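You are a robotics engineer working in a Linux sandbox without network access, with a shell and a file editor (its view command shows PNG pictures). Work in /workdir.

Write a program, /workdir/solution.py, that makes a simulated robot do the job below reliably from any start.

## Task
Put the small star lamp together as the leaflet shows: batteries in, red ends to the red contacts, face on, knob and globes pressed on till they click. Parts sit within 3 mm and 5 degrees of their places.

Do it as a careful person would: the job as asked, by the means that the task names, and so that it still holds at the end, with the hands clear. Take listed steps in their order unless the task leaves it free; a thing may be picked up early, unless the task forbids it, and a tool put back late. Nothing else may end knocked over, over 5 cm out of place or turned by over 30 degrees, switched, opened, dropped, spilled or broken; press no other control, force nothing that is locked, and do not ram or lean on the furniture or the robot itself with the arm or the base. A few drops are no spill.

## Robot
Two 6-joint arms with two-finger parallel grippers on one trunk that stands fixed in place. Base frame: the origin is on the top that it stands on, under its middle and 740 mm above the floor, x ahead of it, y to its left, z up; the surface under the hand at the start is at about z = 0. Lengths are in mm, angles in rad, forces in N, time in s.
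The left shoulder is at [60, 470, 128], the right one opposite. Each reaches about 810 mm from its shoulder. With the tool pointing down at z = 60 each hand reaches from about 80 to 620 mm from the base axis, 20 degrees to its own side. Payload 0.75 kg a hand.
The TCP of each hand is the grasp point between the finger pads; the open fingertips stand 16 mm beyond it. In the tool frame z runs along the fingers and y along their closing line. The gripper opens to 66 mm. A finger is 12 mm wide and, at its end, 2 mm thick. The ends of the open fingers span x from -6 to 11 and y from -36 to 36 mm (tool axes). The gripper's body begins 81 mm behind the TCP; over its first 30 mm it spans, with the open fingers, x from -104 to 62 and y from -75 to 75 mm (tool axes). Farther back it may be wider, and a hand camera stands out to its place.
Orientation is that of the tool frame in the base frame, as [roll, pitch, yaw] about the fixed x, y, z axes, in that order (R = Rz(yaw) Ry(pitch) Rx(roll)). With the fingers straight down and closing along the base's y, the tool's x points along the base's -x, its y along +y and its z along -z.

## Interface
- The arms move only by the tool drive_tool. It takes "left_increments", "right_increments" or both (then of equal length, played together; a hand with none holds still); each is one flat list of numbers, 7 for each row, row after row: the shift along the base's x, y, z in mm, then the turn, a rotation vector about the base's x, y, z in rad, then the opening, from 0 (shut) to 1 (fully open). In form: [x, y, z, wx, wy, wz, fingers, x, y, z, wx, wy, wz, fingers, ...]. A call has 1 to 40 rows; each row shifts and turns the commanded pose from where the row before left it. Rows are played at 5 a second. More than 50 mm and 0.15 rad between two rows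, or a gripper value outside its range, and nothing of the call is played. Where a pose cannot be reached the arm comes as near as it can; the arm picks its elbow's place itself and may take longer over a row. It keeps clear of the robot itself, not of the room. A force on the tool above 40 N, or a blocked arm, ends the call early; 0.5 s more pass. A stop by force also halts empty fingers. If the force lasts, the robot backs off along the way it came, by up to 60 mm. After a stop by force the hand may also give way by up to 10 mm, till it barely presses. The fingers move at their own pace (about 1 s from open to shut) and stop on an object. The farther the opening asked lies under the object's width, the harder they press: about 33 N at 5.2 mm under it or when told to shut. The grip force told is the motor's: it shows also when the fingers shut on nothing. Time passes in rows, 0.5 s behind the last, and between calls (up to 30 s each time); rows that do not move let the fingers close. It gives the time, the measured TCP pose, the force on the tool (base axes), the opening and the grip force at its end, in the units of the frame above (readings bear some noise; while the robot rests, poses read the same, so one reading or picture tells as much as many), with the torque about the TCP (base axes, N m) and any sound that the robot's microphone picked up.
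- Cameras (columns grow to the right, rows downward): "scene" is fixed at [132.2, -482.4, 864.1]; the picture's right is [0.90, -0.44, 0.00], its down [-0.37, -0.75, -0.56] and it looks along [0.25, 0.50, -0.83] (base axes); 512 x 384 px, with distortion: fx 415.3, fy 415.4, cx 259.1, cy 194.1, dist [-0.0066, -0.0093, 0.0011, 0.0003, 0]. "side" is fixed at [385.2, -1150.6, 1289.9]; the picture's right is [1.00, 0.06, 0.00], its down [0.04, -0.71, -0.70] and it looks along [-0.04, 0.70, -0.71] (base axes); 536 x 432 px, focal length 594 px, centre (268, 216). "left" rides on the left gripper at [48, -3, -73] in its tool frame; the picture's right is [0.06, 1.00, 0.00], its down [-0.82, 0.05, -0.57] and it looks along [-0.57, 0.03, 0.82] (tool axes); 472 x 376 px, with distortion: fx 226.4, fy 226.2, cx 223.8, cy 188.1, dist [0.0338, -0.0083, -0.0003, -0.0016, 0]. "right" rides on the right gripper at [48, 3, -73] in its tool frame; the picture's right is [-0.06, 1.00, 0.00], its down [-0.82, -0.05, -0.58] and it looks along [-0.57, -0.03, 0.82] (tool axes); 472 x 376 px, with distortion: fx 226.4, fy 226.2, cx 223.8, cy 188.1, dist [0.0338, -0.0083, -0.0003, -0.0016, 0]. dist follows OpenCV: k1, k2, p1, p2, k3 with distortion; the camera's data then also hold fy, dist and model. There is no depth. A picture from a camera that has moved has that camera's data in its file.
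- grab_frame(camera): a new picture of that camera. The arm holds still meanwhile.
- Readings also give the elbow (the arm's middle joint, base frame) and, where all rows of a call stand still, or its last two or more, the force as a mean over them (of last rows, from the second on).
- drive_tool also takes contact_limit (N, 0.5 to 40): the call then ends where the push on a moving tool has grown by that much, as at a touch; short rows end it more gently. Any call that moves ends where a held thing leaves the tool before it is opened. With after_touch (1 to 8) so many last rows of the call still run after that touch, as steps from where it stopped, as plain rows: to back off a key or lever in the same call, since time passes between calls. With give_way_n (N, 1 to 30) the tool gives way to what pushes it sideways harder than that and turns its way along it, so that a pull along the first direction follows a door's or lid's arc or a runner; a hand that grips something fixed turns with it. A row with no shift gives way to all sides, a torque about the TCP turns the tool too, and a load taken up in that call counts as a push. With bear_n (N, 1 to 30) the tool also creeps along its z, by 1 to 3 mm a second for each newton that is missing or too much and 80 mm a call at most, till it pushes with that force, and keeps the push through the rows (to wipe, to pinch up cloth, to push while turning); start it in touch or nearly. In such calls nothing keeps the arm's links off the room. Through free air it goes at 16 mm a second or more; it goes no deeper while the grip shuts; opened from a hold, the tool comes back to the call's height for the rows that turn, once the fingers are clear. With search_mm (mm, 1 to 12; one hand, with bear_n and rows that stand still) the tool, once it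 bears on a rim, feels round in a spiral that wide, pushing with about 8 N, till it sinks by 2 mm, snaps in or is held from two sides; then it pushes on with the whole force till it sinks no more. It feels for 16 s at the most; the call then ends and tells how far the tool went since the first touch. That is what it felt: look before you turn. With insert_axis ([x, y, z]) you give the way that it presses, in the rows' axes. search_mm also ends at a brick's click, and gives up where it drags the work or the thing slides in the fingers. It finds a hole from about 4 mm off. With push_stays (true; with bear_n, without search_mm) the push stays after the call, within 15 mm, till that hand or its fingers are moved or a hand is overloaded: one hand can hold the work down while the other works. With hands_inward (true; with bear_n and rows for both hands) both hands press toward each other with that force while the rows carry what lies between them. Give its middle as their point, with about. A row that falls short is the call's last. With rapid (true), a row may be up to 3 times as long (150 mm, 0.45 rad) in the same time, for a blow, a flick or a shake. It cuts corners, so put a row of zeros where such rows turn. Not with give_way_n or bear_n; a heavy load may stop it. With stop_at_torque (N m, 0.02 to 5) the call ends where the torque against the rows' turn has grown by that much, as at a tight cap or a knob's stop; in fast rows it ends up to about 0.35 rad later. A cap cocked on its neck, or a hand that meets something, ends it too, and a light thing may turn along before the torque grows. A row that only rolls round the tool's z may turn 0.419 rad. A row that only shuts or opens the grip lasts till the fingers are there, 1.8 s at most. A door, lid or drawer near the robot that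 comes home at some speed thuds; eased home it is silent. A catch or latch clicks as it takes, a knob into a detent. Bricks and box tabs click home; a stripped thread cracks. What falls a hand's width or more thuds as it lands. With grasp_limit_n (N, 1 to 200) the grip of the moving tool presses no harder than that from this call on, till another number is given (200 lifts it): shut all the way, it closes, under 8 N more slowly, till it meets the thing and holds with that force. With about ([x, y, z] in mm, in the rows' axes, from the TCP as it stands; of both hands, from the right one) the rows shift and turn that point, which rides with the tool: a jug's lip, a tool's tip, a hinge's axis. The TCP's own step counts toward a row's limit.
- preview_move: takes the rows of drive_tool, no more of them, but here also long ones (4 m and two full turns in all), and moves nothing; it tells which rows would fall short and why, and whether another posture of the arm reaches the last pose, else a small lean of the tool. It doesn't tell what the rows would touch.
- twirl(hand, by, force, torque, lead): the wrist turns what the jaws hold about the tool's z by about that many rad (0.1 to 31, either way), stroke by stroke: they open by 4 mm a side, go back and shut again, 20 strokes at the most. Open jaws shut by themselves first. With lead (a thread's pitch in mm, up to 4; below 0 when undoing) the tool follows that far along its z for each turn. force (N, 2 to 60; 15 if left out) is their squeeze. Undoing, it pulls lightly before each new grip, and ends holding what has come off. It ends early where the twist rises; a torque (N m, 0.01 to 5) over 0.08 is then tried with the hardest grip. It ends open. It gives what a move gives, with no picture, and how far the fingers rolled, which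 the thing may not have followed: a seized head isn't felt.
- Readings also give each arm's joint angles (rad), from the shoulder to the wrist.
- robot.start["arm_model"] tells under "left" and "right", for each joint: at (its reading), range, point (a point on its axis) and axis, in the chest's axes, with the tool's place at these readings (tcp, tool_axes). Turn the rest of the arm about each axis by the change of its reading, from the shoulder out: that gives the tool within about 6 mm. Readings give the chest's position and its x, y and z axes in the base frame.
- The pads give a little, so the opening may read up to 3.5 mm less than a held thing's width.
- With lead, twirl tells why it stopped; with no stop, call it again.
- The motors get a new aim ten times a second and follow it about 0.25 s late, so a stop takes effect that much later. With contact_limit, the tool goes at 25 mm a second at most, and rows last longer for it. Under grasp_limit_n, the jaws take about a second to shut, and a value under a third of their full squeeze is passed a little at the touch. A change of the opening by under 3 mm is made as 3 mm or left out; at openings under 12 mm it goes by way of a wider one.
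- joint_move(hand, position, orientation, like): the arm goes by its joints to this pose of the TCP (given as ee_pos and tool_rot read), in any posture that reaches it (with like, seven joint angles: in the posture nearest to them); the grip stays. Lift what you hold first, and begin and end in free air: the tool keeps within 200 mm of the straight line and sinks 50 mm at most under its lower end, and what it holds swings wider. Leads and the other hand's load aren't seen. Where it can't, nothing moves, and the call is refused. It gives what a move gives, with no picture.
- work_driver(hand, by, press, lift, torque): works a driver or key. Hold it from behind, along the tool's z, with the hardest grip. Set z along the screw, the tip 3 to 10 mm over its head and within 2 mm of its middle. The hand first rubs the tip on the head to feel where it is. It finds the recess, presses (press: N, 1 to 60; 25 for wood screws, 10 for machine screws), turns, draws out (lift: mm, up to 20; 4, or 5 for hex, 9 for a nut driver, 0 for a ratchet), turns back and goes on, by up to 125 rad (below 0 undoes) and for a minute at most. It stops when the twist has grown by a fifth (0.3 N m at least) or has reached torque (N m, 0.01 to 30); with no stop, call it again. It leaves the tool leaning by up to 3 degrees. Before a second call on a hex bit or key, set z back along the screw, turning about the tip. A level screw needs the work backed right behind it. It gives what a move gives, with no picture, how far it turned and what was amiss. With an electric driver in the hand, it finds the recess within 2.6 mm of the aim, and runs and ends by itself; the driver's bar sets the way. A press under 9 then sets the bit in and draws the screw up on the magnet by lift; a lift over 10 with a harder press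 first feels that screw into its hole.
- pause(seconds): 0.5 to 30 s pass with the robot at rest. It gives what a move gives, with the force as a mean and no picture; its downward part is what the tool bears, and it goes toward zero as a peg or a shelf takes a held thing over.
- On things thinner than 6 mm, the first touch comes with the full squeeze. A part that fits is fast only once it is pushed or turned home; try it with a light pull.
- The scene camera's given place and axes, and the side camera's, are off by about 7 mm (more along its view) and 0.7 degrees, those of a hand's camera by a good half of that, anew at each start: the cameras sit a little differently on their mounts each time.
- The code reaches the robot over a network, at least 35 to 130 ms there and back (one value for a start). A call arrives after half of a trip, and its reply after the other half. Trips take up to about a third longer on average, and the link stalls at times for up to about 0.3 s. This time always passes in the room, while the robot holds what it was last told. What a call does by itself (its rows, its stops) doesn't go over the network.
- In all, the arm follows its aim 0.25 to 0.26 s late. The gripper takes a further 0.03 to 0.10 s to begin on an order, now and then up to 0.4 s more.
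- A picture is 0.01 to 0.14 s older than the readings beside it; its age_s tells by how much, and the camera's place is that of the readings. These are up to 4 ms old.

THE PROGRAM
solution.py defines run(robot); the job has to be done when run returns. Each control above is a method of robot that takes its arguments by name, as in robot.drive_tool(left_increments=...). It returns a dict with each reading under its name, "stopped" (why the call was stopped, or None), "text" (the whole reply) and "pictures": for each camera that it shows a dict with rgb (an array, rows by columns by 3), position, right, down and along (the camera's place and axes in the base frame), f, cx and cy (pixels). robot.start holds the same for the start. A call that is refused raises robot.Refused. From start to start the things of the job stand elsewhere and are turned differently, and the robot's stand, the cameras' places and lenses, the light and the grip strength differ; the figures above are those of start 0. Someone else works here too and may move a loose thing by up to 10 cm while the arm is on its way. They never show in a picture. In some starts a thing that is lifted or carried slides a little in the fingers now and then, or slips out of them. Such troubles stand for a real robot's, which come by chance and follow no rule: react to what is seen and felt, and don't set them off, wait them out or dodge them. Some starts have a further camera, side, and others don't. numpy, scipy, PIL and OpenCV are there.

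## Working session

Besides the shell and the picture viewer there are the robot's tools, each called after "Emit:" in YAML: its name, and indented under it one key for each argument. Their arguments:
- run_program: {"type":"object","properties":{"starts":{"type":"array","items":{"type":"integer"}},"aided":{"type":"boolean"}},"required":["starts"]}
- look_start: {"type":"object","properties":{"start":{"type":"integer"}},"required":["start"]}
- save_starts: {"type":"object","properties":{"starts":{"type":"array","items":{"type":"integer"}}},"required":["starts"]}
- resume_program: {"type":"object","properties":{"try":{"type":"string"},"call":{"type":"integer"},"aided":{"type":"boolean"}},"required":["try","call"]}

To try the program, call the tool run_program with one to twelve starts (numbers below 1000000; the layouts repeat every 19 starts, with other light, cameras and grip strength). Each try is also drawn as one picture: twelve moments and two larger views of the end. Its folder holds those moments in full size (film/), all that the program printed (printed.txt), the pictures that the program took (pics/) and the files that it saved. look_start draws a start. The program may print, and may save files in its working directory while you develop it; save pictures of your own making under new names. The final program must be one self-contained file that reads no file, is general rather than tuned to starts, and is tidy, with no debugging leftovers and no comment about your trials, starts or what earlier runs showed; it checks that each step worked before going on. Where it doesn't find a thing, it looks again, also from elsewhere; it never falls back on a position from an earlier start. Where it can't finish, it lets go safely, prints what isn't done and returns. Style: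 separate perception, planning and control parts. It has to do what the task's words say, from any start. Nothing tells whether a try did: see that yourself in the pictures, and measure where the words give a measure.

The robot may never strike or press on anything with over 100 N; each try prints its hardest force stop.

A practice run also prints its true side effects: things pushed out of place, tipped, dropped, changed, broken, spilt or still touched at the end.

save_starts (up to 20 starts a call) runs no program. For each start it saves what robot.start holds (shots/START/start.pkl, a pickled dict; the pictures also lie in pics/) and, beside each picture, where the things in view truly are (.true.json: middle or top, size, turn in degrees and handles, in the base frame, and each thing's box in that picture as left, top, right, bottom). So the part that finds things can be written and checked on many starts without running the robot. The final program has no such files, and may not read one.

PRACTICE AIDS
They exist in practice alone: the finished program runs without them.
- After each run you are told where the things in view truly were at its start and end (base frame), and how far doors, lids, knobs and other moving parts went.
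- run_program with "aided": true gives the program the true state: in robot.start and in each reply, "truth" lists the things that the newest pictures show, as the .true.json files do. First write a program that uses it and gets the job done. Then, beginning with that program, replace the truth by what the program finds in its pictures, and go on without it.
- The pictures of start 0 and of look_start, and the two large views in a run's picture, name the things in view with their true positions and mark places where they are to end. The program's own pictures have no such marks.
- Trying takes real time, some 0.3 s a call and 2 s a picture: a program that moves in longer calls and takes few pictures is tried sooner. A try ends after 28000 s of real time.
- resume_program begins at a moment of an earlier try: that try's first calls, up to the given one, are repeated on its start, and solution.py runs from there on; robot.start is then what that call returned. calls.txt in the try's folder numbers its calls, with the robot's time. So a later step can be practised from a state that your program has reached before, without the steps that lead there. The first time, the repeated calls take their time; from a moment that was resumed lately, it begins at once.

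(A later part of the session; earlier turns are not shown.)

Emit:
run_program:
  starts: [0,1,2,5,6,8,11,13,15,16,17,18]
  aided: true

```text
start 0: the program ran to its end; ended at 153 s after 109 calls; force stops 0; side effects: none; picture: runs/006_start0/film.png
truly, at the start (base frame, mm): star face plate middle [348.0, 253.0, 10.0], turned -54.0 degrees; battery middle [199.0, -268.0, 7.0], turned -57.0 degrees; battery middle [467.0, -183.0, 7.0], turned -55.0 degrees; lamp globe middle [282.0, -191.0, 13.0], turned 32.0 degrees; lamp globe middle [340.0, -265.0, 13.0], turned 9.0 degrees; lamp globe middle [119.0, -220.0, 13.0], turned -68.0 degrees; lamp globe middle [566.0, -246.0, 13.0], turned 72.0 degrees; lamp globe middle [255.0, -293.0, 13.0], turned 26.0 degrees; lamp globe middle [364.0, -188.0, 13.0], turned -162.0 degrees; dimmer knob middle [515.0, -256.0, 7.0], turned -99.0 degrees; star lamp case middle [315.0, -30.0, 29.0], turned -90.0 degrees; cinnamon tin middle [308.0, -385.0, 43.0], turned -124.0 degrees; cloves tin middle [228.0, -385.0, 43.0], turned -56.0 degrees; battery card middle [426.0, -255.0, 6.0], turned -90.0 degrees; poppy seeds tin middle [388.0, -385.0, 43.0], turned -107.0 degrees; leaflet middle [631.0, 20.0, 133.0], turned -90.0 degrees
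truly, at the end (base frame, mm): star face plate middle [348.0, 253.0, 10.0], turned -54.0 degrees; battery middle [199.0, -268.0, 7.0], turned -57.0 degrees; battery middle [467.0, -183.0, 7.0], turned -55.0 degrees; lamp globe middle [282.0, -191.0, 13.0], turned 32.0 degrees; lamp globe middle [340.0, -265.0, 13.0], turned 9.0 degrees; lamp globe middle [119.0, -220.0, 13.0], turned -68.0 degrees; lamp globe middle [566.0, -246.0, 13.0], turned 72.0 degrees; lamp globe middle [255.0, -293.0, 13.0], turned 26.0 degrees; lamp globe middle [364.0, -188.0, 13.0], turned -162.0 degrees; dimmer knob middle [515.0, -256.0, 7.0], turned -99.0 degrees; cinnamon tin middle [308.0, -385.0, 43.0], turned -124.0 degrees; mace tin middle [308.0, -465.0, 43.0], turned -90.0 degrees; cloves tin middle [228.0, -385.0, 43.0], turned -56.0 degrees; poppy seeds tin middle [388.0, -385.0, 43.0], turned -107.0 degrees; paprika tin middle [228.0, -465.0, 43.0], turned -107.0 degrees; thyme tin middle [388.0, -465.0, 43.0], turned -73.0 degrees

start 1: the program ran to its end; ended at 149 s after 109 calls; force stops 0; side effects: none; picture: runs/006_start1/film.png
truly, at the start (base frame, mm): star face plate middle [318.0, 358.0, 10.0], turned 164.0 degrees; battery middle [576.0, -203.0, 7.0], turned -178.0 degrees; battery middle [359.0, -174.0, 7.0], turned -121.0 degrees; lamp globe middle [202.0, -109.0, 13.0], turned 17.0 degrees; lamp globe middle [301.0, -175.0, 13.0], turned -85.0 degrees; lamp globe middle [142.0, -120.0, 13.0], turned -149.0 degrees; lamp globe middle [132.0, -274.0, 13.0], turned -8.0 degrees; lamp globe middle [104.0, -216.0, 13.0], turned 167.0 degrees; lamp globe middle [566.0, -152.0, 13.0], turned -173.0 degrees; dimmer knob middle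 [326.0, -97.0, 7.0], turned 127.0 degrees; star lamp case middle [315.0, 70.0, 29.0], turned -90.0 degrees; cinnamon tin middle [308.0, -285.0, 43.0], turned -124.0 degrees; cloves tin middle [228.0, -285.0, 43.0], turned -56.0 degrees; poppy seeds tin middle [388.0, -285.0, 43.0], turned -107.0 degrees; mace tin middle [308.0, -365.0, 43.0], turned -90.0 degrees; leaflet middle [628.0, 129.0, 133.0], turned -90.0 degrees
truly, at the end (base frame, mm): star face plate middle [318.0, 358.0, 10.0], turned 164.0 degrees; battery middle [576.0, -203.0, 7.0], turned -178.0 degrees; battery middle [359.0, -174.0, 7.0], turned -121.0 degrees; lamp globe middle [202.0, -109.0, 13.0], turned 17.0 degrees; lamp globe middle [301.0, -175.0, 13.0], turned -85.0 degrees; lamp globe middle [142.0, -120.0, 13.0], turned -149.0 degrees; lamp globe middle [132.0, -274.0, 13.0], turned -8.0 degrees; lamp globe middle [104.0, -216.0, 13.0], turned 167.0 degrees; lamp globe middle [566.0, -152.0, 13.0], turned -173.0 degrees; dimmer knob middle [326.0, -97.0, 7.0], turned 127.0 degrees; salt mill head middle [323.0, 555.0, 20.0], turned 90.0 degrees; mace tin middle [308.0, -365.0, 43.0], turned -90.0 degrees; paprika tin middle [228.0, -365.0, 43.0], turned -107.0 degrees; thyme tin middle [388.0, -365.0, 43.0], turned -73.0 degrees; cinnamon tin middle [308.0, -285.0, 43.0], turned -124.0 degrees; pepper mill barrel middle [358.0, 640.0, 46.0], turned 90.0 degrees

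start 2: the program ran to its end; ended at 155 s after 109 calls; force stops 0; side effects: none; picture: runs/006_start2/film.png
truly, at the start (base frame, mm): star face plate middle [348.0, 253.0, 10.0], turned -54.0 degrees; battery middle [555.0, -253.0, 7.0], turned -38.0 degrees; battery middle [306.0, -208.0, 7.0], turned -144.0 degrees; lamp globe middle [272.0, -309.0, 13.0], turned -47.0 degrees; lamp globe middle [148.0, -227.0, 13.0], turned -96.0 degrees; lamp globe middle [89.0, -174.0, 13.0], turned -97.0 degrees; lamp globe middle [202.0, -277.0, 13.0], turned -101.0 degrees; lamp globe middle [528.0, -363.0, 13.0], turned 135.0 degrees; lamp globe middle [326.0, -279.0, 17.0], turned 116.0 degrees; dimmer knob middle [491.0, -188.0, 7.0], turned -62.0 degrees; pepper mill barrel middle [358.0, 540.0, 46.0], turned 90.0 degrees; poppy seeds tin middle [388.0, -385.0, 43.0], turned -107.0 degrees; cinnamon tin middle [308.0, -385.0, 43.0], turned -124.0 degrees; thyme tin middle [388.0, -465.0, 43.0], turned -73.0 degrees; mace tin middle [308.0, -465.0, 43.0], turned -90.0 degrees; salt mill head middle [323.0, 455.0, 20.0], turned 90.0 degrees
truly, at the end (base frame, mm): star face plate middle [348.0, 253.0, 10.0], turned -54.0 degrees; battery middle [555.0, -253.0, 7.0], turned -38.0 degrees; battery middle [306.0, -208.0, 7.0], turned -144.0 degrees; lamp globe middle [272.0, -309.0, 13.0], turned -47.0 degrees; lamp globe middle [148.0, -227.0, 13.0], turned -96.0 degrees; lamp globe middle [89.0, -174.0, 13.0], turned -97.0 degrees; lamp globe middle [202.0, -277.0, 13.0], turned -101.0 degrees; lamp globe middle [528.0, -363.0, 13.0], turned 135.0 degrees; lamp globe middle [326.0, -279.0, 17.0], turned 116.0 degrees; cinnamon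 tin middle [308.0, -385.0, 43.0], turned -124.0 degrees; mace tin middle [308.0, -465.0, 43.0], turned -90.0 degrees; cloves tin middle [228.0, -385.0, 43.0], turned -56.0 degrees; poppy seeds tin middle [388.0, -385.0, 43.0], turned -107.0 degrees; paprika tin middle [228.0, -465.0, 43.0], turned -107.0 degrees; thyme tin middle [388.0, -465.0, 43.0], turned -73.0 degrees; star lamp case middle [315.0, -30.0, 29.0], turned -90.0 degrees

start 5: the program ran to its end; ended at 150 s after 109 calls; force stops 0; side effects: none; picture: runs/006_start5/film.png
truly, at the start (base frame, mm): star face plate middle [287.0, 348.0, 10.0], turned -94.0 degrees; battery middle [109.0, -89.0, 7.0], turned -57.0 degrees; battery middle [503.0, -143.0, 7.0], turned 82.0 degrees; lamp globe middle [221.0, -147.0, 13.0], turned -168.0 degrees; lamp globe middle [141.0, -146.0, 13.0], turned 84.0 degrees; lamp globe middle [5.0, -108.0, 13.0], turned -58.0 degrees; lamp globe middle [278.0, -195.0, 13.0], turned 84.0 degrees; lamp globe middle [332.0, -96.0, 13.0], turned 42.0 degrees; lamp globe middle [538.0, -224.0, 13.0], turned -28.0 degrees; dimmer knob middle [476.0, -265.0, 7.0], turned -167.0 degrees; poppy seeds tin middle [388.0, -285.0, 43.0], turned -107.0 degrees; cinnamon tin middle [308.0, -285.0, 43.0], turned -124.0 degrees; star lamp case middle [315.0, 70.0, 29.0], turned -90.0 degrees; battery card middle [426.0, -155.0, 6.0], turned -90.0 degrees; cloves tin middle [228.0, -285.0, 43.0], turned -56.0 degrees; thyme tin middle [388.0, -365.0, 43.0], turned -73.0 degrees
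truly, at the end (base frame, mm): star face plate middle [287.0, 348.0, 10.0], turned -94.0 degrees; battery middle [109.0, -89.0, 7.0], turned -57.0 degrees; battery middle [503.0, -143.0, 7.0], turned 82.0 degrees; lamp globe middle [221.0, -147.0, 13.0], turned -168.0 degrees; lamp globe middle [141.0, -146.0, 13.0], turned 84.0 degrees; lamp globe middle [5.0, -108.0, 13.0], turned -58.0 degrees; lamp globe middle [278.0, -195.0, 13.0], turned 84.0 degrees; lamp globe middle [332.0, -96.0, 13.0], turned 42.0 degrees; lamp globe middle [538.0, -224.0, 13.0], turned -28.0 degrees; dimmer knob middle [476.0, -265.0, 7.0], turned -167.0 degrees; mace tin middle [308.0, -365.0, 43.0], turned -90.0 degrees; paprika tin middle [228.0, -365.0, 43.0], turned -107.0 degrees; thyme tin middle [388.0, -365.0, 43.0], turned -73.0 degrees; cinnamon tin middle [308.0, -285.0, 43.0], turned -124.0 degrees; cloves tin middle [228.0, -285.0, 43.0], turned -56.0 degrees; poppy seeds tin middle [388.0, -285.0, 43.0], turned -107.0 degrees

start 6: the program ran to its end; ended at 151 s after 109 calls; force stops 0; side effects: none; picture: runs/006_start6/film.png
truly, at the start (base frame, mm): star face plate middle [314.0, 252.0, 10.0], turned 2.0 degrees; battery middle [455.0, -279.0, 7.0], turned 175.0 degrees; battery middle [517.0, -336.0, 7.0], turned 97.0 degrees; lamp globe middle [140.0, -185.0, 13.0], turned 147.0 degrees; lamp globe middle [262.0, -294.0, 13.0], turned 112.0 degrees; lamp globe middle [256.0, -199.0, 13.0], turned 95.0 degrees; lamp globe middle [111.0, -252.0, 13.0], turned 32.0 degrees; lamp globe middle [341.0, -242.0, 13.0], turned -138.0 degrees; lamp globe middle [541.0, -273.0, 13.0], turned -151.0 degrees; dimmer knob middle [195.0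, -179.0, 7.0], turned 62.0 degrees; thyme tin middle [388.0, -465.0, 43.0], turned -73.0 degrees; pepper mill barrel middle [358.0, 540.0, 46.0], turned 90.0 degrees; poppy seeds tin middle [388.0, -385.0, 43.0], turned -107.0 degrees; mace tin middle [308.0, -465.0, 43.0], turned -90.0 degrees; cinnamon tin middle [308.0, -385.0, 43.0], turned -124.0 degrees; salt mill head middle [323.0, 455.0, 20.0], turned 90.0 degrees
truly, at the end (base frame, mm): star face plate middle [314.0, 252.0, 10.0], turned 2.0 degrees; battery middle [455.0, -279.0, 7.0], turned 175.0 degrees; battery middle [517.0, -336.0, 7.0], turned 97.0 degrees; lamp globe middle [140.0, -185.0, 13.0], turned 147.0 degrees; lamp globe middle [262.0, -294.0, 13.0], turned 112.0 degrees; lamp globe middle [256.0, -199.0, 13.0], turned 95.0 degrees; lamp globe middle [111.0, -252.0, 13.0], turned 32.0 degrees; lamp globe middle [341.0, -242.0, 13.0], turned -138.0 degrees; lamp globe middle [541.0, -273.0, 13.0], turned -151.0 degrees; dimmer knob middle [195.0, -179.0, 7.0], turned 62.0 degrees; salt mill head middle [323.0, 455.0, 20.0], turned 90.0 degrees; cinnamon tin middle [308.0, -385.0, 43.0], turned -124.0 degrees; mace tin middle [308.0, -465.0, 43.0], turned -90.0 degrees; cloves tin middle [228.0, -385.0, 43.0], turned -56.0 degrees; poppy seeds tin middle [388.0, -385.0, 43.0], turned -107.0 degrees; paprika tin middle [228.0, -465.0, 43.0], turned -107.0 degrees

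start 8: the program ran to its end; ended at 157 s after 109 calls; force stops 0; side effects: none; picture: runs/006_start8/film.png
truly, at the start (base frame, mm): star face plate middle [202.0, 265.0, 10.0], turned -9.0 degrees; battery middle [522.0, -311.0, 7.0], turned 61.0 degrees; battery middle [365.0, -253.0, 11.0], turned 75.0 degrees; lamp globe middle [113.0, -193.0, 13.0], turned 73.0 degrees; lamp globe middle [288.0, -224.0, 13.0], turned 34.0 degrees; lamp globe middle [38.0, -274.0, 13.0], turned -49.0 degrees; lamp globe middle [212.0, -256.0, 13.0], turned 89.0 degrees; lamp globe middle [161.0, -261.0, 13.0], turned -28.0 degrees; lamp globe middle [460.0, -360.0, 13.0], turned 12.0 degrees; dimmer knob middle [386.0, -198.0, 7.0], turned 113.0 degrees; poppy seeds tin middle [388.0, -385.0, 43.0], turned -107.0 degrees; pepper mill barrel middle [358.0, 540.0, 46.0], turned 90.0 degrees; cinnamon tin middle [308.0, -385.0, 43.0], turned -124.0 degrees; thyme tin middle [388.0, -465.0, 43.0], turned -73.0 degrees; mace tin middle [308.0, -465.0, 43.0], turned -90.0 degrees; salt mill head middle [323.0, 455.0, 20.0], turned 90.0 degrees
truly, at the end (base frame, mm): star face plate middle [202.0, 265.0, 10.0], turned -9.0 degrees; battery middle [522.0, -311.0, 7.0], turned 61.0 degrees; battery middle [365.0, -253.0, 11.0], turned 75.0 degrees; lamp globe middle [113.0, -193.0, 13.0], turned 73.0 degrees; lamp globe middle [288.0, -224.0, 13.0], turned 34.0 degrees; lamp globe middle [38.0, -274.0, 13.0], turned -49.0 degrees; lamp globe middle [212.0, -256.0, 13.0], turned 89.0 degrees; lamp globe middle [161.0, -261.0, 13.0], turned -28.0 degrees; lamp globe middle [460.0, -360.0, 13.0], turned 12.0 degrees; dimmer knob middle [386.0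, -198.0, 7.0], turned 113.0 degrees; cinnamon tin middle [308.0, -385.0, 43.0], turned -124.0 degrees; mace tin middle [308.0, -465.0, 43.0], turned -90.0 degrees; cloves tin middle [228.0, -385.0, 43.0], turned -56.0 degrees; poppy seeds tin middle [388.0, -385.0, 43.0], turned -107.0 degrees; paprika tin middle [228.0, -465.0, 43.0], turned -107.0 degrees; thyme tin middle [388.0, -465.0, 43.0], turned -73.0 degrees

start 11: the program ran to its end; ended at 159 s after 109 calls; force stops 0; side effects: none; picture: runs/006_start11/film.png
truly, at the start (base frame, mm): star face plate middle [341.0, 259.0, 10.0], turned 84.0 degrees; battery middle [99.0, -253.0, 7.0], turned 83.0 degrees; battery middle [332.0, -320.0, 7.0], turned -1.0 degrees; lamp globe middle [257.0, -307.0, 13.0], turned -92.0 degrees; lamp globe middle [287.0, -195.0, 13.0], turned 16.0 degrees; lamp globe middle [413.0, -182.0, 13.0], turned -89.0 degrees; lamp globe middle [537.0, -284.0, 13.0], turned -44.0 degrees; lamp globe middle [468.0, -183.0, 13.0], turned 62.0 degrees; lamp globe middle [318.0, -260.0, 13.0], turned -139.0 degrees; dimmer knob middle [144.0, -192.0, 7.0], turned -75.0 degrees; star lamp case middle [315.0, -30.0, 29.0], turned -90.0 degrees; poppy seeds tin middle [388.0, -385.0, 43.0], turned -107.0 degrees; thyme tin middle [388.0, -465.0, 43.0], turned -73.0 degrees; cinnamon tin middle [308.0, -385.0, 43.0], turned -124.0 degrees; mace tin middle [308.0, -465.0, 43.0], turned -90.0 degrees; cloves tin middle [228.0, -385.0, 43.0], turned -56.0 degrees
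truly, at the end (base frame, mm): star face plate middle [341.0, 259.0, 10.0], turned 84.0 degrees; battery middle [99.0, -253.0, 7.0], turned 83.0 degrees; battery middle [332.0, -320.0, 7.0], turned -1.0 degrees; lamp globe middle [257.0, -307.0, 13.0], turned -92.0 degrees; lamp globe middle [287.0, -195.0, 13.0], turned 16.0 degrees; lamp globe middle [413.0, -182.0, 13.0], turned -89.0 degrees; lamp globe middle [537.0, -284.0, 13.0], turned -44.0 degrees; lamp globe middle [468.0, -183.0, 13.0], turned 62.0 degrees; lamp globe middle [318.0, -260.0, 13.0], turned -139.0 degrees; dimmer knob middle [144.0, -192.0, 7.0], turned -75.0 degrees; cinnamon tin middle [308.0, -385.0, 43.0], turned -124.0 degrees; mace tin middle [308.0, -465.0, 43.0], turned -90.0 degrees; cloves tin middle [228.0, -385.0, 43.0], turned -56.0 degrees; poppy seeds tin middle [388.0, -385.0, 43.0], turned -107.0 degrees; paprika tin middle [228.0, -465.0, 43.0], turned -107.0 degrees; thyme tin middle [388.0, -465.0, 43.0], turned -73.0 degrees

start 13: the program ran to its end; ended at 152 s after 109 calls; force stops 0; side effects: none; picture: runs/006_start13/film.png
truly, at the start (base frame, mm): star face plate middle [211.0, 254.0, 10.0], turned 176.0 degrees; battery middle [603.0, -249.0, 7.0], turned -162.0 degrees; battery middle [528.0, -248.0, 7.0], turned 33.0 degrees; lamp globe middle [190.0, -199.0, 13.0], turned 16.0 degrees; lamp globe middle [42.0, -209.0, 13.0], turned 26.0 degrees; lamp globe middle [322.0, -215.0, 13.0], turned 160.0 degrees; lamp globe middle [248.0, -221.0, 13.0], turned 72.0 degrees; lamp globe middle [299.0, -298.0, 13.0], turned 107.0 degrees; lamp globe middle [127.0, -264.0, 13.0], turned 10.0 degrees; dimmer knob middle [141.0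, -220.0, 7.0], turned -171.0 degrees; star lamp case middle [315.0, -30.0, 29.0], turned -90.0 degrees; cinnamon tin middle [308.0, -385.0, 43.0], turned -124.0 degrees; cloves tin middle [228.0, -385.0, 43.0], turned -56.0 degrees; poppy seeds tin middle [388.0, -385.0, 43.0], turned -107.0 degrees; leaflet middle [598.0, 31.0, 133.0], turned -95.0 degrees; mace tin middle [308.0, -465.0, 43.0], turned -90.0 degrees
truly, at the end (base frame, mm): star face plate middle [211.0, 254.0, 10.0], turned 176.0 degrees; battery middle [603.0, -249.0, 7.0], turned -162.0 degrees; battery middle [528.0, -248.0, 7.0], turned 33.0 degrees; lamp globe middle [190.0, -199.0, 13.0], turned 16.0 degrees; lamp globe middle [42.0, -209.0, 13.0], turned 26.0 degrees; lamp globe middle [322.0, -215.0, 13.0], turned 160.0 degrees; lamp globe middle [248.0, -221.0, 13.0], turned 72.0 degrees; lamp globe middle [299.0, -298.0, 13.0], turned 107.0 degrees; lamp globe middle [127.0, -264.0, 13.0], turned 10.0 degrees; dimmer knob middle [141.0, -220.0, 7.0], turned -171.0 degrees; cinnamon tin middle [308.0, -385.0, 43.0], turned -124.0 degrees; mace tin middle [308.0, -465.0, 43.0], turned -90.0 degrees; cloves tin middle [228.0, -385.0, 43.0], turned -56.0 degrees; poppy seeds tin middle [388.0, -385.0, 43.0], turned -107.0 degrees; paprika tin middle [228.0, -465.0, 43.0], turned -107.0 degrees; thyme tin middle [388.0, -465.0, 43.0], turned -73.0 degrees

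start 15: the program ran to its end; ended at 158 s after 109 calls; force stops 0; side effects: none; picture: runs/006_start15/film.png
truly, at the start (base frame, mm): star face plate middle [268.0, 314.0, 10.0], turned 0.0 degrees; battery middle [212.0, -148.0, 7.0], turned -177.0 degrees; battery middle [564.0, -258.0, 7.0], turned 170.0 degrees; lamp globe middle [309.0, -239.0, 13.0], turned -23.0 degrees; lamp globe middle [104.0, -204.0, 13.0], turned -17.0 degrees; lamp globe middle [293.0, -169.0, 17.0], turned 111.0 degrees; lamp globe middle [249.0, -245.0, 13.0], turned 15.0 degrees; lamp globe middle [517.0, -170.0, 13.0], turned 87.0 degrees; lamp globe middle [31.0, -207.0, 13.0], turned -14.0 degrees; dimmer knob middle [138.0, -131.0, 7.0], turned 155.0 degrees; star lamp case middle [315.0, 20.0, 29.0], turned -90.0 degrees; cinnamon tin middle [308.0, -335.0, 43.0], turned -124.0 degrees; poppy seeds tin middle [388.0, -335.0, 43.0], turned -107.0 degrees; cloves tin middle [228.0, -335.0, 43.0], turned -56.0 degrees; mace tin middle [308.0, -415.0, 43.0], turned -90.0 degrees; thyme tin middle [388.0, -415.0, 43.0], turned -73.0 degrees
truly, at the end (base frame, mm): star face plate middle [268.0, 314.0, 10.0], turned 0.0 degrees; battery middle [212.0, -148.0, 7.0], turned -177.0 degrees; battery middle [564.0, -258.0, 7.0], turned 170.0 degrees; lamp globe middle [309.0, -239.0, 13.0], turned -23.0 degrees; lamp globe middle [104.0, -204.0, 13.0], turned -17.0 degrees; lamp globe middle [293.0, -169.0, 17.0], turned 111.0 degrees; lamp globe middle [249.0, -245.0, 13.0], turned 15.0 degrees; lamp globe middle [517.0, -170.0, 13.0], turned 87.0 degrees; lamp globe middle [31.0, -207.0, 13.0], turned -14.0 degrees; dimmer knob middle [138.0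, -131.0, 7.0], turned 155.0 degrees; mace tin middle [308.0, -415.0, 43.0], turned -90.0 degrees; cinnamon tin middle [308.0, -335.0, 43.0], turned -124.0 degrees; paprika tin middle [228.0, -415.0, 43.0], turned -107.0 degrees; thyme tin middle [388.0, -415.0, 43.0], turned -73.0 degrees; cloves tin middle [228.0, -335.0, 43.0], turned -56.0 degrees; poppy seeds tin middle [388.0, -335.0, 43.0], turned -107.0 degrees

start 16: the program ran to its end; ended at 154 s after 109 calls; force stops 0; side effects: none; picture: runs/006_start16/film.png
truly, at the start (base frame, mm): star face plate middle [348.0, 403.0, 10.0], turned -54.0 degrees; battery middle [130.0, -62.0, 7.0], turned -110.0 degrees; battery middle [281.0, -153.0, 7.0], turned -63.0 degrees; lamp globe middle [333.0, -128.0, 13.0], turned 37.0 degrees; lamp globe middle [41.0, -149.0, 13.0], turned 79.0 degrees; lamp globe middle [549.0, -100.0, 13.0], turned 55.0 degrees; lamp globe middle [253.0, -68.0, 13.0], turned 138.0 degrees; lamp globe middle [126.0, -126.0, 13.0], turned 120.0 degrees; lamp globe middle [336.0, -48.0, 13.0], turned -38.0 degrees; dimmer knob middle [404.0, -34.0, 7.0], turned -146.0 degrees; star lamp case middle [315.0, 120.0, 29.0], turned -90.0 degrees; cinnamon tin middle [308.0, -235.0, 43.0], turned -124.0 degrees; poppy seeds tin middle [388.0, -235.0, 43.0], turned -107.0 degrees; battery card middle [426.0, -105.0, 6.0], turned -90.0 degrees; cloves tin middle [228.0, -235.0, 43.0], turned -56.0 degrees; mace tin middle [308.0, -315.0, 43.0], turned -90.0 degrees
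truly, at the end (base frame, mm): star face plate middle [348.0, 403.0, 10.0], turned -54.0 degrees; battery middle [130.0, -62.0, 7.0], turned -110.0 degrees; battery middle [281.0, -153.0, 7.0], turned -63.0 degrees; lamp globe middle [333.0, -128.0, 13.0], turned 37.0 degrees; lamp globe middle [41.0, -149.0, 13.0], turned 79.0 degrees; lamp globe middle [549.0, -100.0, 13.0], turned 55.0 degrees; lamp globe middle [253.0, -68.0, 13.0], turned 138.0 degrees; lamp globe middle [126.0, -126.0, 13.0], turned 120.0 degrees; lamp globe middle [336.0, -48.0, 13.0], turned -38.0 degrees; dimmer knob middle [404.0, -34.0, 7.0], turned -146.0 degrees; mace tin middle [308.0, -315.0, 43.0], turned -90.0 degrees; paprika tin middle [228.0, -315.0, 43.0], turned -107.0 degrees; thyme tin middle [388.0, -315.0, 43.0], turned -73.0 degrees; short divider middle [395.0, -464.0, 27.0], turned -90.0 degrees; salt mill head middle [323.0, 605.0, 20.0], turned 90.0 degrees; short divider middle [433.0, -464.0, 27.0], turned -90.0 degrees

start 17: the program ran to its end; ended at 156 s after 109 calls; force stops 0; side effects: none; picture: runs/006_start17/film.png
truly, at the start (base frame, mm): star face plate middle [319.0, 353.0, 10.0], turned -60.0 degrees; battery middle [514.0, -144.0, 7.0], turned -107.0 degrees; battery middle [571.0, -136.0, 7.0], turned -177.0 degrees; lamp globe middle [328.0, -208.0, 13.0], turned 65.0 degrees; lamp globe middle [279.0, -134.0, 13.0], turned 160.0 degrees; lamp globe middle [74.0, -100.0, 13.0], turned 74.0 degrees; lamp globe middle [80.0, -194.0, 13.0], turned 132.0 degrees; lamp globe middle [158.0, -217.0, 13.0], turned -177.0 degrees; lamp globe middle [341.0, -104.0, 13.0], turned -133.0 degrees; dimmer knob middle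 [513.0, -265.0, 7.0], turned 8.0 degrees; star lamp case middle [315.0, 70.0, 29.0], turned -90.0 degrees; cinnamon tin middle [308.0, -285.0, 43.0], turned -124.0 degrees; poppy seeds tin middle [388.0, -285.0, 43.0], turned -107.0 degrees; cloves tin middle [228.0, -285.0, 43.0], turned -56.0 degrees; battery card middle [426.0, -155.0, 6.0], turned -90.0 degrees; mace tin middle [308.0, -365.0, 43.0], turned -90.0 degrees
truly, at the end (base frame, mm): star face plate middle [319.0, 353.0, 10.0], turned -60.0 degrees; battery middle [514.0, -144.0, 7.0], turned -107.0 degrees; battery middle [571.0, -136.0, 7.0], turned -177.0 degrees; lamp globe middle [328.0, -208.0, 13.0], turned 65.0 degrees; lamp globe middle [279.0, -134.0, 13.0], turned 160.0 degrees; lamp globe middle [74.0, -100.0, 13.0], turned 74.0 degrees; lamp globe middle [80.0, -194.0, 13.0], turned 132.0 degrees; lamp globe middle [158.0, -217.0, 13.0], turned -177.0 degrees; lamp globe middle [341.0, -104.0, 13.0], turned -133.0 degrees; dimmer knob middle [513.0, -265.0, 7.0], turned 8.0 degrees; mace tin middle [308.0, -365.0, 43.0], turned -90.0 degrees; paprika tin middle [228.0, -365.0, 43.0], turned -107.0 degrees; thyme tin middle [388.0, -365.0, 43.0], turned -73.0 degrees; cinnamon tin middle [308.0, -285.0, 43.0], turned -124.0 degrees; cloves tin middle [228.0, -285.0, 43.0], turned -56.0 degrees; poppy seeds tin middle [388.0, -285.0, 43.0], turned -107.0 degrees

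start 18: the program ran to its end; ended at 150 s after 109 calls; force stops 0; side effects: none; picture: runs/006_start18/film.png
truly, at the start (base frame, mm): star face plate middle [324.0, 253.0, 10.0], turned -56.0 degrees; battery middle [503.0, -264.0, 7.0], turned 101.0 degrees; battery middle [536.0, -254.0, 7.0], turned 50.0 degrees; lamp globe middle [117.0, -168.0, 13.0], turned 12.0 degrees; lamp globe middle [114.0, -296.0, 13.0], turned 119.0 degrees; lamp globe middle [433.0, -191.0, 13.0], turned -167.0 degrees; lamp globe middle [305.0, -206.0, 13.0], turned 33.0 degrees; lamp globe middle [238.0, -231.0, 13.0], turned 94.0 degrees; lamp globe middle [314.0, -305.0, 17.0], turned 79.0 degrees; dimmer knob middle [176.0, -194.0, 7.0], turned -102.0 degrees; star lamp case middle [315.0, -30.0, 29.0], turned -90.0 degrees; poppy seeds tin middle [388.0, -385.0, 43.0], turned -107.0 degrees; cinnamon tin middle [308.0, -385.0, 43.0], turned -124.0 degrees; thyme tin middle [388.0, -465.0, 43.0], turned -73.0 degrees; mace tin middle [308.0, -465.0, 43.0], turned -90.0 degrees; cloves tin middle [228.0, -385.0, 43.0], turned -56.0 degrees
truly, at the end (base frame, mm): star face plate middle [324.0, 253.0, 10.0], turned -56.0 degrees; battery middle [503.0, -264.0, 7.0], turned 101.0 degrees; battery middle [536.0, -254.0, 7.0], turned 50.0 degrees; lamp globe middle [117.0, -168.0, 13.0], turned 12.0 degrees; lamp globe middle [114.0, -296.0, 13.0], turned 119.0 degrees; lamp globe middle [433.0, -191.0, 13.0], turned -167.0 degrees; lamp globe middle [305.0, -206.0, 13.0], turned 33.0 degrees; lamp globe middle [238.0, -231.0, 13.0], turned 94.0 degrees; lamp globe middle [314.0, -305.0, 17.0], turned 79.0 degrees; dimmer knob middle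 [176.0, -194.0, 7.0], turned -102.0 degrees; salt mill head middle [323.0, 455.0, 20.0], turned 90.0 degrees; cinnamon tin middle [308.0, -385.0, 43.0], turned -124.0 degrees; mace tin middle [308.0, -465.0, 43.0], turned -90.0 degrees; cloves tin middle [228.0, -385.0, 43.0], turned -56.0 degrees; poppy seeds tin middle [388.0, -385.0, 43.0], turned -107.0 degrees; paprika tin middle [228.0, -465.0, 43.0], turned -107.0 degrees
```

```bash
cd /workdir && ls && cat src/a_base.py && cat tools.py && cat dev.py
```

```text
__pycache__
ba1.pkl
ba1.py
ba2.py
ba3.pkl
ba3.py
collect1.py
dev.py
geo.py
k1.py
k2.py
k3.py
k4.py
kin.py
layouts.txt
pics
runs
shots
solution.py
src
start0
tools.py
v
"""Puts the small star lamp together: batteries, face, knob and globes.

Units are mm and rad, in the robot's base frame, unless a name says otherwise.
"""
import itertools
from dataclasses import dataclass, field

import cv2
import numpy as np
from scipy import ndimage
from scipy.optimize import least_squares
from scipy.spatial.transform import Rotation

cv2.setNumThreads(1)

# ======================================================================
# Geometry helpers
# ======================================================================

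DEG = np.pi / 180
X, Y, Z = np.eye(3)
DOWN = np.diag([-1.0, 1.0, -1.0])       # fingers down, closing along y


def unit(v):
    v = np.asarray(v, float)
    return v / np.maximum(np.linalg.norm(v, axis=-1, keepdims=True), 1e-12)


def wrap(angle, period=2 * np.pi):
    return (angle + period / 2) % period - period / 2


def turn(rotvec):
    return Rotation.from_rotvec(np.array(rotvec, float)).as_matrix()


def rotvec(matrix):
    return Rotation.from_matrix(matrix).as_rotvec()


def spin(axis, angle):
    """Rotation matrices about base axis 0, 1 or 2, for any array of angles."""
    angle = np.asarray(angle, float)
    i, j = (axis + 1) % 3, (axis + 2) % 3
    out = np.zeros(angle.shape + (3, 3))
    out[..., axis, axis] = 1
    out[..., i, i] = out[..., j, j] = np.cos(angle)
    out[..., j, i] = np.sin(angle)
    out[..., i, j] = -np.sin(angle)
    return out


def heading(angle):
    angle = np.asarray(angle, float)
    return np.stack([np.cos(angle), np.sin(angle), np.zeros_like(angle)], -1)


def bearing(v):
    return np.arctan2(v[..., 1], v[..., 0])


def tool_axes(yaw, pitch=0.0, roll=0.0):
    """Fingers down, the camera looking toward yaw; pitch > 0 tips the fingers that way."""
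    return spin(2, yaw) @ spin(0, roll) @ spin(1, -np.asarray(pitch)) @ DOWN


@dataclass
class Pose:
    p: np.ndarray
    R: np.ndarray

    def __call__(self, points):
        return np.asarray(points, float) @ self.R.T + self.p

    def __matmul__(self, other):
        return Pose(self(other.p), self.R @ other.R)

    def inv(self):
        return Pose(-self.R.T @ self.p, self.R.T)

    def shifted(self, by):
        return Pose(self.p + by, self.R)

    def nudged(self, step):
        """Shifted by step[:3] and turned in place by the rotation vector step[3:]."""
        return Pose(self.p + step[:3], turn(step[3:]) @ self.R)

    def step_to(self, other):
        return np.r_[other.p - self.p, rotvec(other.R @ self.R.T)]

    @property
    def yaw(self):
        return float(bearing(self.R[:, 0]))


def level_pose(x, y, yaw, z=0.0):
    return Pose(np.array([x, y, z], float), spin(2, yaw))


class Kinematics:
    """Closed-form model of one arm: waist, shoulder, elbow and a ball wrist."""

    def __init__(self, model, chest):
        point = np.array(model["point"], float)
        upper, fore = point[3] - point[1], point[5] - point[3]
        self.shoulder = point[1] + chest
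        self.upper, self.fore = np.linalg.norm(upper), np.linalg.norm(fore)
        self.hand = np.linalg.norm(model["tcp"] - point[5])
        self.crook = model["at"][3] - np.arccos(unit(upper) @ unit(fore))
        self.range = np.delete(np.array(model["range"], float), 2, axis=0)

    def links(self, q):
        """Elbow, wrist, TCP and tool axes for joint angles of shape (..., 6)."""
        q = np.asarray(q, float)
        waist = spin(2, q[..., 0])
        elbow = self.shoulder + self.upper * (waist @ spin(1, q[..., 1] + self.crook))[..., 2]
        forearm = waist @ spin(1, q[..., 1] + q[..., 2])
        wrist = elbow + self.fore * forearm[..., 2]
        axes = forearm @ spin(2, q[..., 3]) @ spin(1, q[..., 4]) @ spin(2, q[..., 5])
        return elbow, wrist, wrist + self.hand * axes[..., 2], axes

    def forward(self, q):
        return Pose(*self.links(q)[2:])

    def inverse(self, p, axes):
        """Joint angles for tool poses; out of reach, the elbow comes out straight."""
        w = p - self.hand * axes[..., 2] - self.shoulder
        out = np.hypot(w[..., 0], w[..., 1])
        bend = np.arccos(np.clip((out ** 2 + w[..., 2] ** 2 - self.upper ** 2 - self.fore ** 2)
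                                 / (2 * self.upper * self.fore), -1, 1))
        waist = bearing(w)
        lift = np.arctan2(out, w[..., 2]) - self.crook - np.arctan2(
            self.fore * np.sin(bend), self.upper + self.fore * np.cos(bend))
        m = np.swapaxes(spin(2, waist) @ spin(1, lift + bend + self.crook), -1, -2) @ axes
        return np.stack([waist, lift, bend + self.crook, np.arctan2(m[..., 1, 2], m[..., 0, 2]),
                         np.arccos(np.clip(m[..., 2, 2], -1, 1)),
                         np.arctan2(m[..., 2, 1], -m[..., 2, 0])], -1)

    def jacobian(self, q):
        here = self.forward(q)
        return np.stack([here.step_to(self.forward(q + 1e-5 * e)) / 1e-5 for e in np.eye(6)], 1)

    def levers(self, q):
        """How hard the arm's weight pulls on each joint, in arbitrary units near 1."""
        q = np.asarray(q, float)
        elbow, wrist, tcp, axes = self.links(q)
        out = heading(q[..., 0])
        hand = (tcp - wrist) / 2
        reach = lambda a, b: np.sum((a - b) * out, -1)
        forearm = spin(2, q[..., 0]) @ spin(1, q[..., 1] + q[..., 2])
        pitch_axis = (forearm @ spin(2, q[..., 3]))[..., 1]
        about = lambda axis: np.sum(np.cross(hand, -Z) * axis, -1) / 100
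        at_elbow = (1.25 * reach(wrist, elbow) + 0.9 * reach(hand, 0)) / 400
        at_shoulder = at_elbow + 2.0 * reach(elbow, self.shoulder) / 400
        zero = np.zeros_like(at_elbow)
        return np.stack([zero, at_shoulder, at_elbow, about(forearm[..., 2]), about(pitch_axis), zero], -1)

    def slack(self, q):
        """Least distance of a posture from joint ends, a straight elbow and a straight wrist."""
        low = np.maximum(self.range[:, 0] + 0.12, [-9, -9, self.crook + 0.35, -1.6, 0.3, -9])
        high = np.minimum(self.range[:, 1] - 0.12, [9, 9, 2.75, 1.6, 1.92, 9])
        return np.minimum(q - low, high - q).min(-1)
import pickle, json, glob, numpy as np, cv2
from PIL import Image
def load(s): return pickle.load(open(f'shots/{s}/start.pkl','rb'))
def truth(s):
    out={}
    for f in glob.glob(f'shots/{s}/pics/*.true.json'):
        for t in json.load(open(f))['things']:
            out[(t['name'],tuple(t['centre']))]=t
    return list(out.values())
def grid(ims,cols,scale=1):
    h=max(i.shape[0] for i in ims); w=max(i.shape[1] for i in ims)
    rows=(len(ims)+cols-1)//cols
    G=np.zeros((rows*h,cols*w,3),np.uint8)
    for k,i in enumerate(ims):
        r,c=divmod(k,cols); G[r*h:r*h+i.shape[0],c*w:c*w+i.shape[1]]=i
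    if scale!=1: G=cv2.resize(G,None,fx=scale,fy=scale,interpolation=cv2.INTER_CUBIC if scale>1 else cv2.INTER_AREA)
    return G
def save(n,im): Image.fromarray(im).save(n)
def im(f): return np.array(Image.open(f).convert('RGB'))
def sheet(run,ids,cols=3,scale=1,out='v/a.png',rot=False,crop=None):
    ims=[]
    for i in ids:
        f=[x for x in glob.glob(f'runs/{run}*/pics/{i:03d}_*.png')][0]
        a=im(f)
        if crop: a=a[crop[1]:crop[3],crop[0]:crop[2]]
        if rot: a=a[::-1,::-1]
        a=cv2.resize(np.ascontiguousarray(a),None,fx=scale,fy=scale,interpolation=cv2.INTER_CUBIC)
        cv2.putText(a,str(i),(3,14),0,0.5,(0,255,0),1)
        ims.append(a)
    save(out,grid(ims,cols))
def log(run): return pickle.load(open(glob.glob(f'runs/{run}*/log.pkl')[0],'rb'))
def lpic(L,i):
    p=L[i][2]['pictures']; return p[L[i][1].get('camera',list(p)[0])]
def lsheet(L,ids,cols=3,scale=1,out='v/a.png',crop=None,gamma=1):
    ims=[]
    for i in ids:
        a=lpic(L,i)['rgb']
        if crop: a=a[crop[1]:crop[3],crop[0]:crop[2]]
        a=(255*(a/255.)**gamma).astype(np.uint8)
        a=cv2.resize(np.ascontiguousarray(a),None,fx=scale,fy=scale,interpolation=cv2.INTER_CUBIC)
        cv2.putText(a,str(i),(3,14),0,0.5,(0,255,0),1)
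        ims.append(a)
    save(out,grid(ims,cols))
import numpy as np, os, sys, pickle, time
from scipy.spatial.transform import Rotation as Rot
np.set_printoptions(precision=2,suppress=True,linewidth=200)
DOWN=np.array([[-1,0,0],[0,1,0],[0,0,-1.]])
def Rz(a): return Rot.from_rotvec([0,0,np.radians(a)]).as_matrix()
def Ry(a): return Rot.from_rotvec([0,np.radians(a),0]).as_matrix()
def Rx(a): return Rot.from_rotvec([np.radians(a),0,0]).as_matrix()
class Rec:
    """records every call"""
    def __init__(s,robot):
        s._r=robot; s.start=robot.start; s.Refused=robot.Refused; s.log=[('start',{},robot.start)]
    def __getattr__(s,n):
        f=getattr(s._r,n)
        def g(**kw):
            r=f(**kw); s.log.append((n,kw,r)); return r
        return g
    def dump(s): pickle.dump(s.log,open('log.pkl','wb'))
class Arm:
    def __init__(s,robot,side):
        s.r=robot; s.side=side; s.last=robot.start
        s.p,s.R=s.meas(); s.g=1.0
    def meas(s):
        return np.array(s.last[s.side+'_ee_pos']),Rot.from_euler('xyz',s.last[s.side+'_tool_rot']).as_matrix()
    def rows(s,rows,**kw):
        s.last=s.r.drive_tool(**{s.side+'_increments':[float(x) for r in rows for x in r]},**kw)
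        for r in rows:
            s.p=s.p+np.array(r[:3]); s.R=Rot.from_rotvec(r[3:6]).as_matrix()@s.R
        known=('time_s','left_','right_','chest','left joints','right joints')
        extra=[l for l in s.last['text'].split('\n') if not l.startswith(known)]
        mp,mR=s.meas()
        if extra or s.last["stopped"] or getattr(s,"verbose",0): print(len(s.r.log)-1,s.side,'cmd',s.p,'err',mp-s.p,np.degrees(Rot.from_matrix(mR@s.R.T).as_rotvec()),s.last['stopped'],s.last.get(s.side+'_mean force',s.last[s.side+'_force']),s.last[s.side+'_gripper_width'],s.last['time_s'],extra)
        if np.linalg.norm(mp-s.p)>25: s.p,s.R=mp,mR
    def go(s,p,R,g=None,step=30,hold=2,**kw):
        if g is not None: s.g=g
        d=np.array(p,float)-s.p; w=Rot.from_matrix(R@s.R.T).as_rotvec()
        n=int(max(1,np.ceil(np.linalg.norm(d)/step),np.ceil(np.linalg.norm(w)/0.12)))
        s.rows([list(d/n)+list(w/n)+[s.g]]*n+[[0]*6+[s.g]]*hold,**kw)
    def pic(s):
        return s.r.grab_frame(camera=s.side)
```

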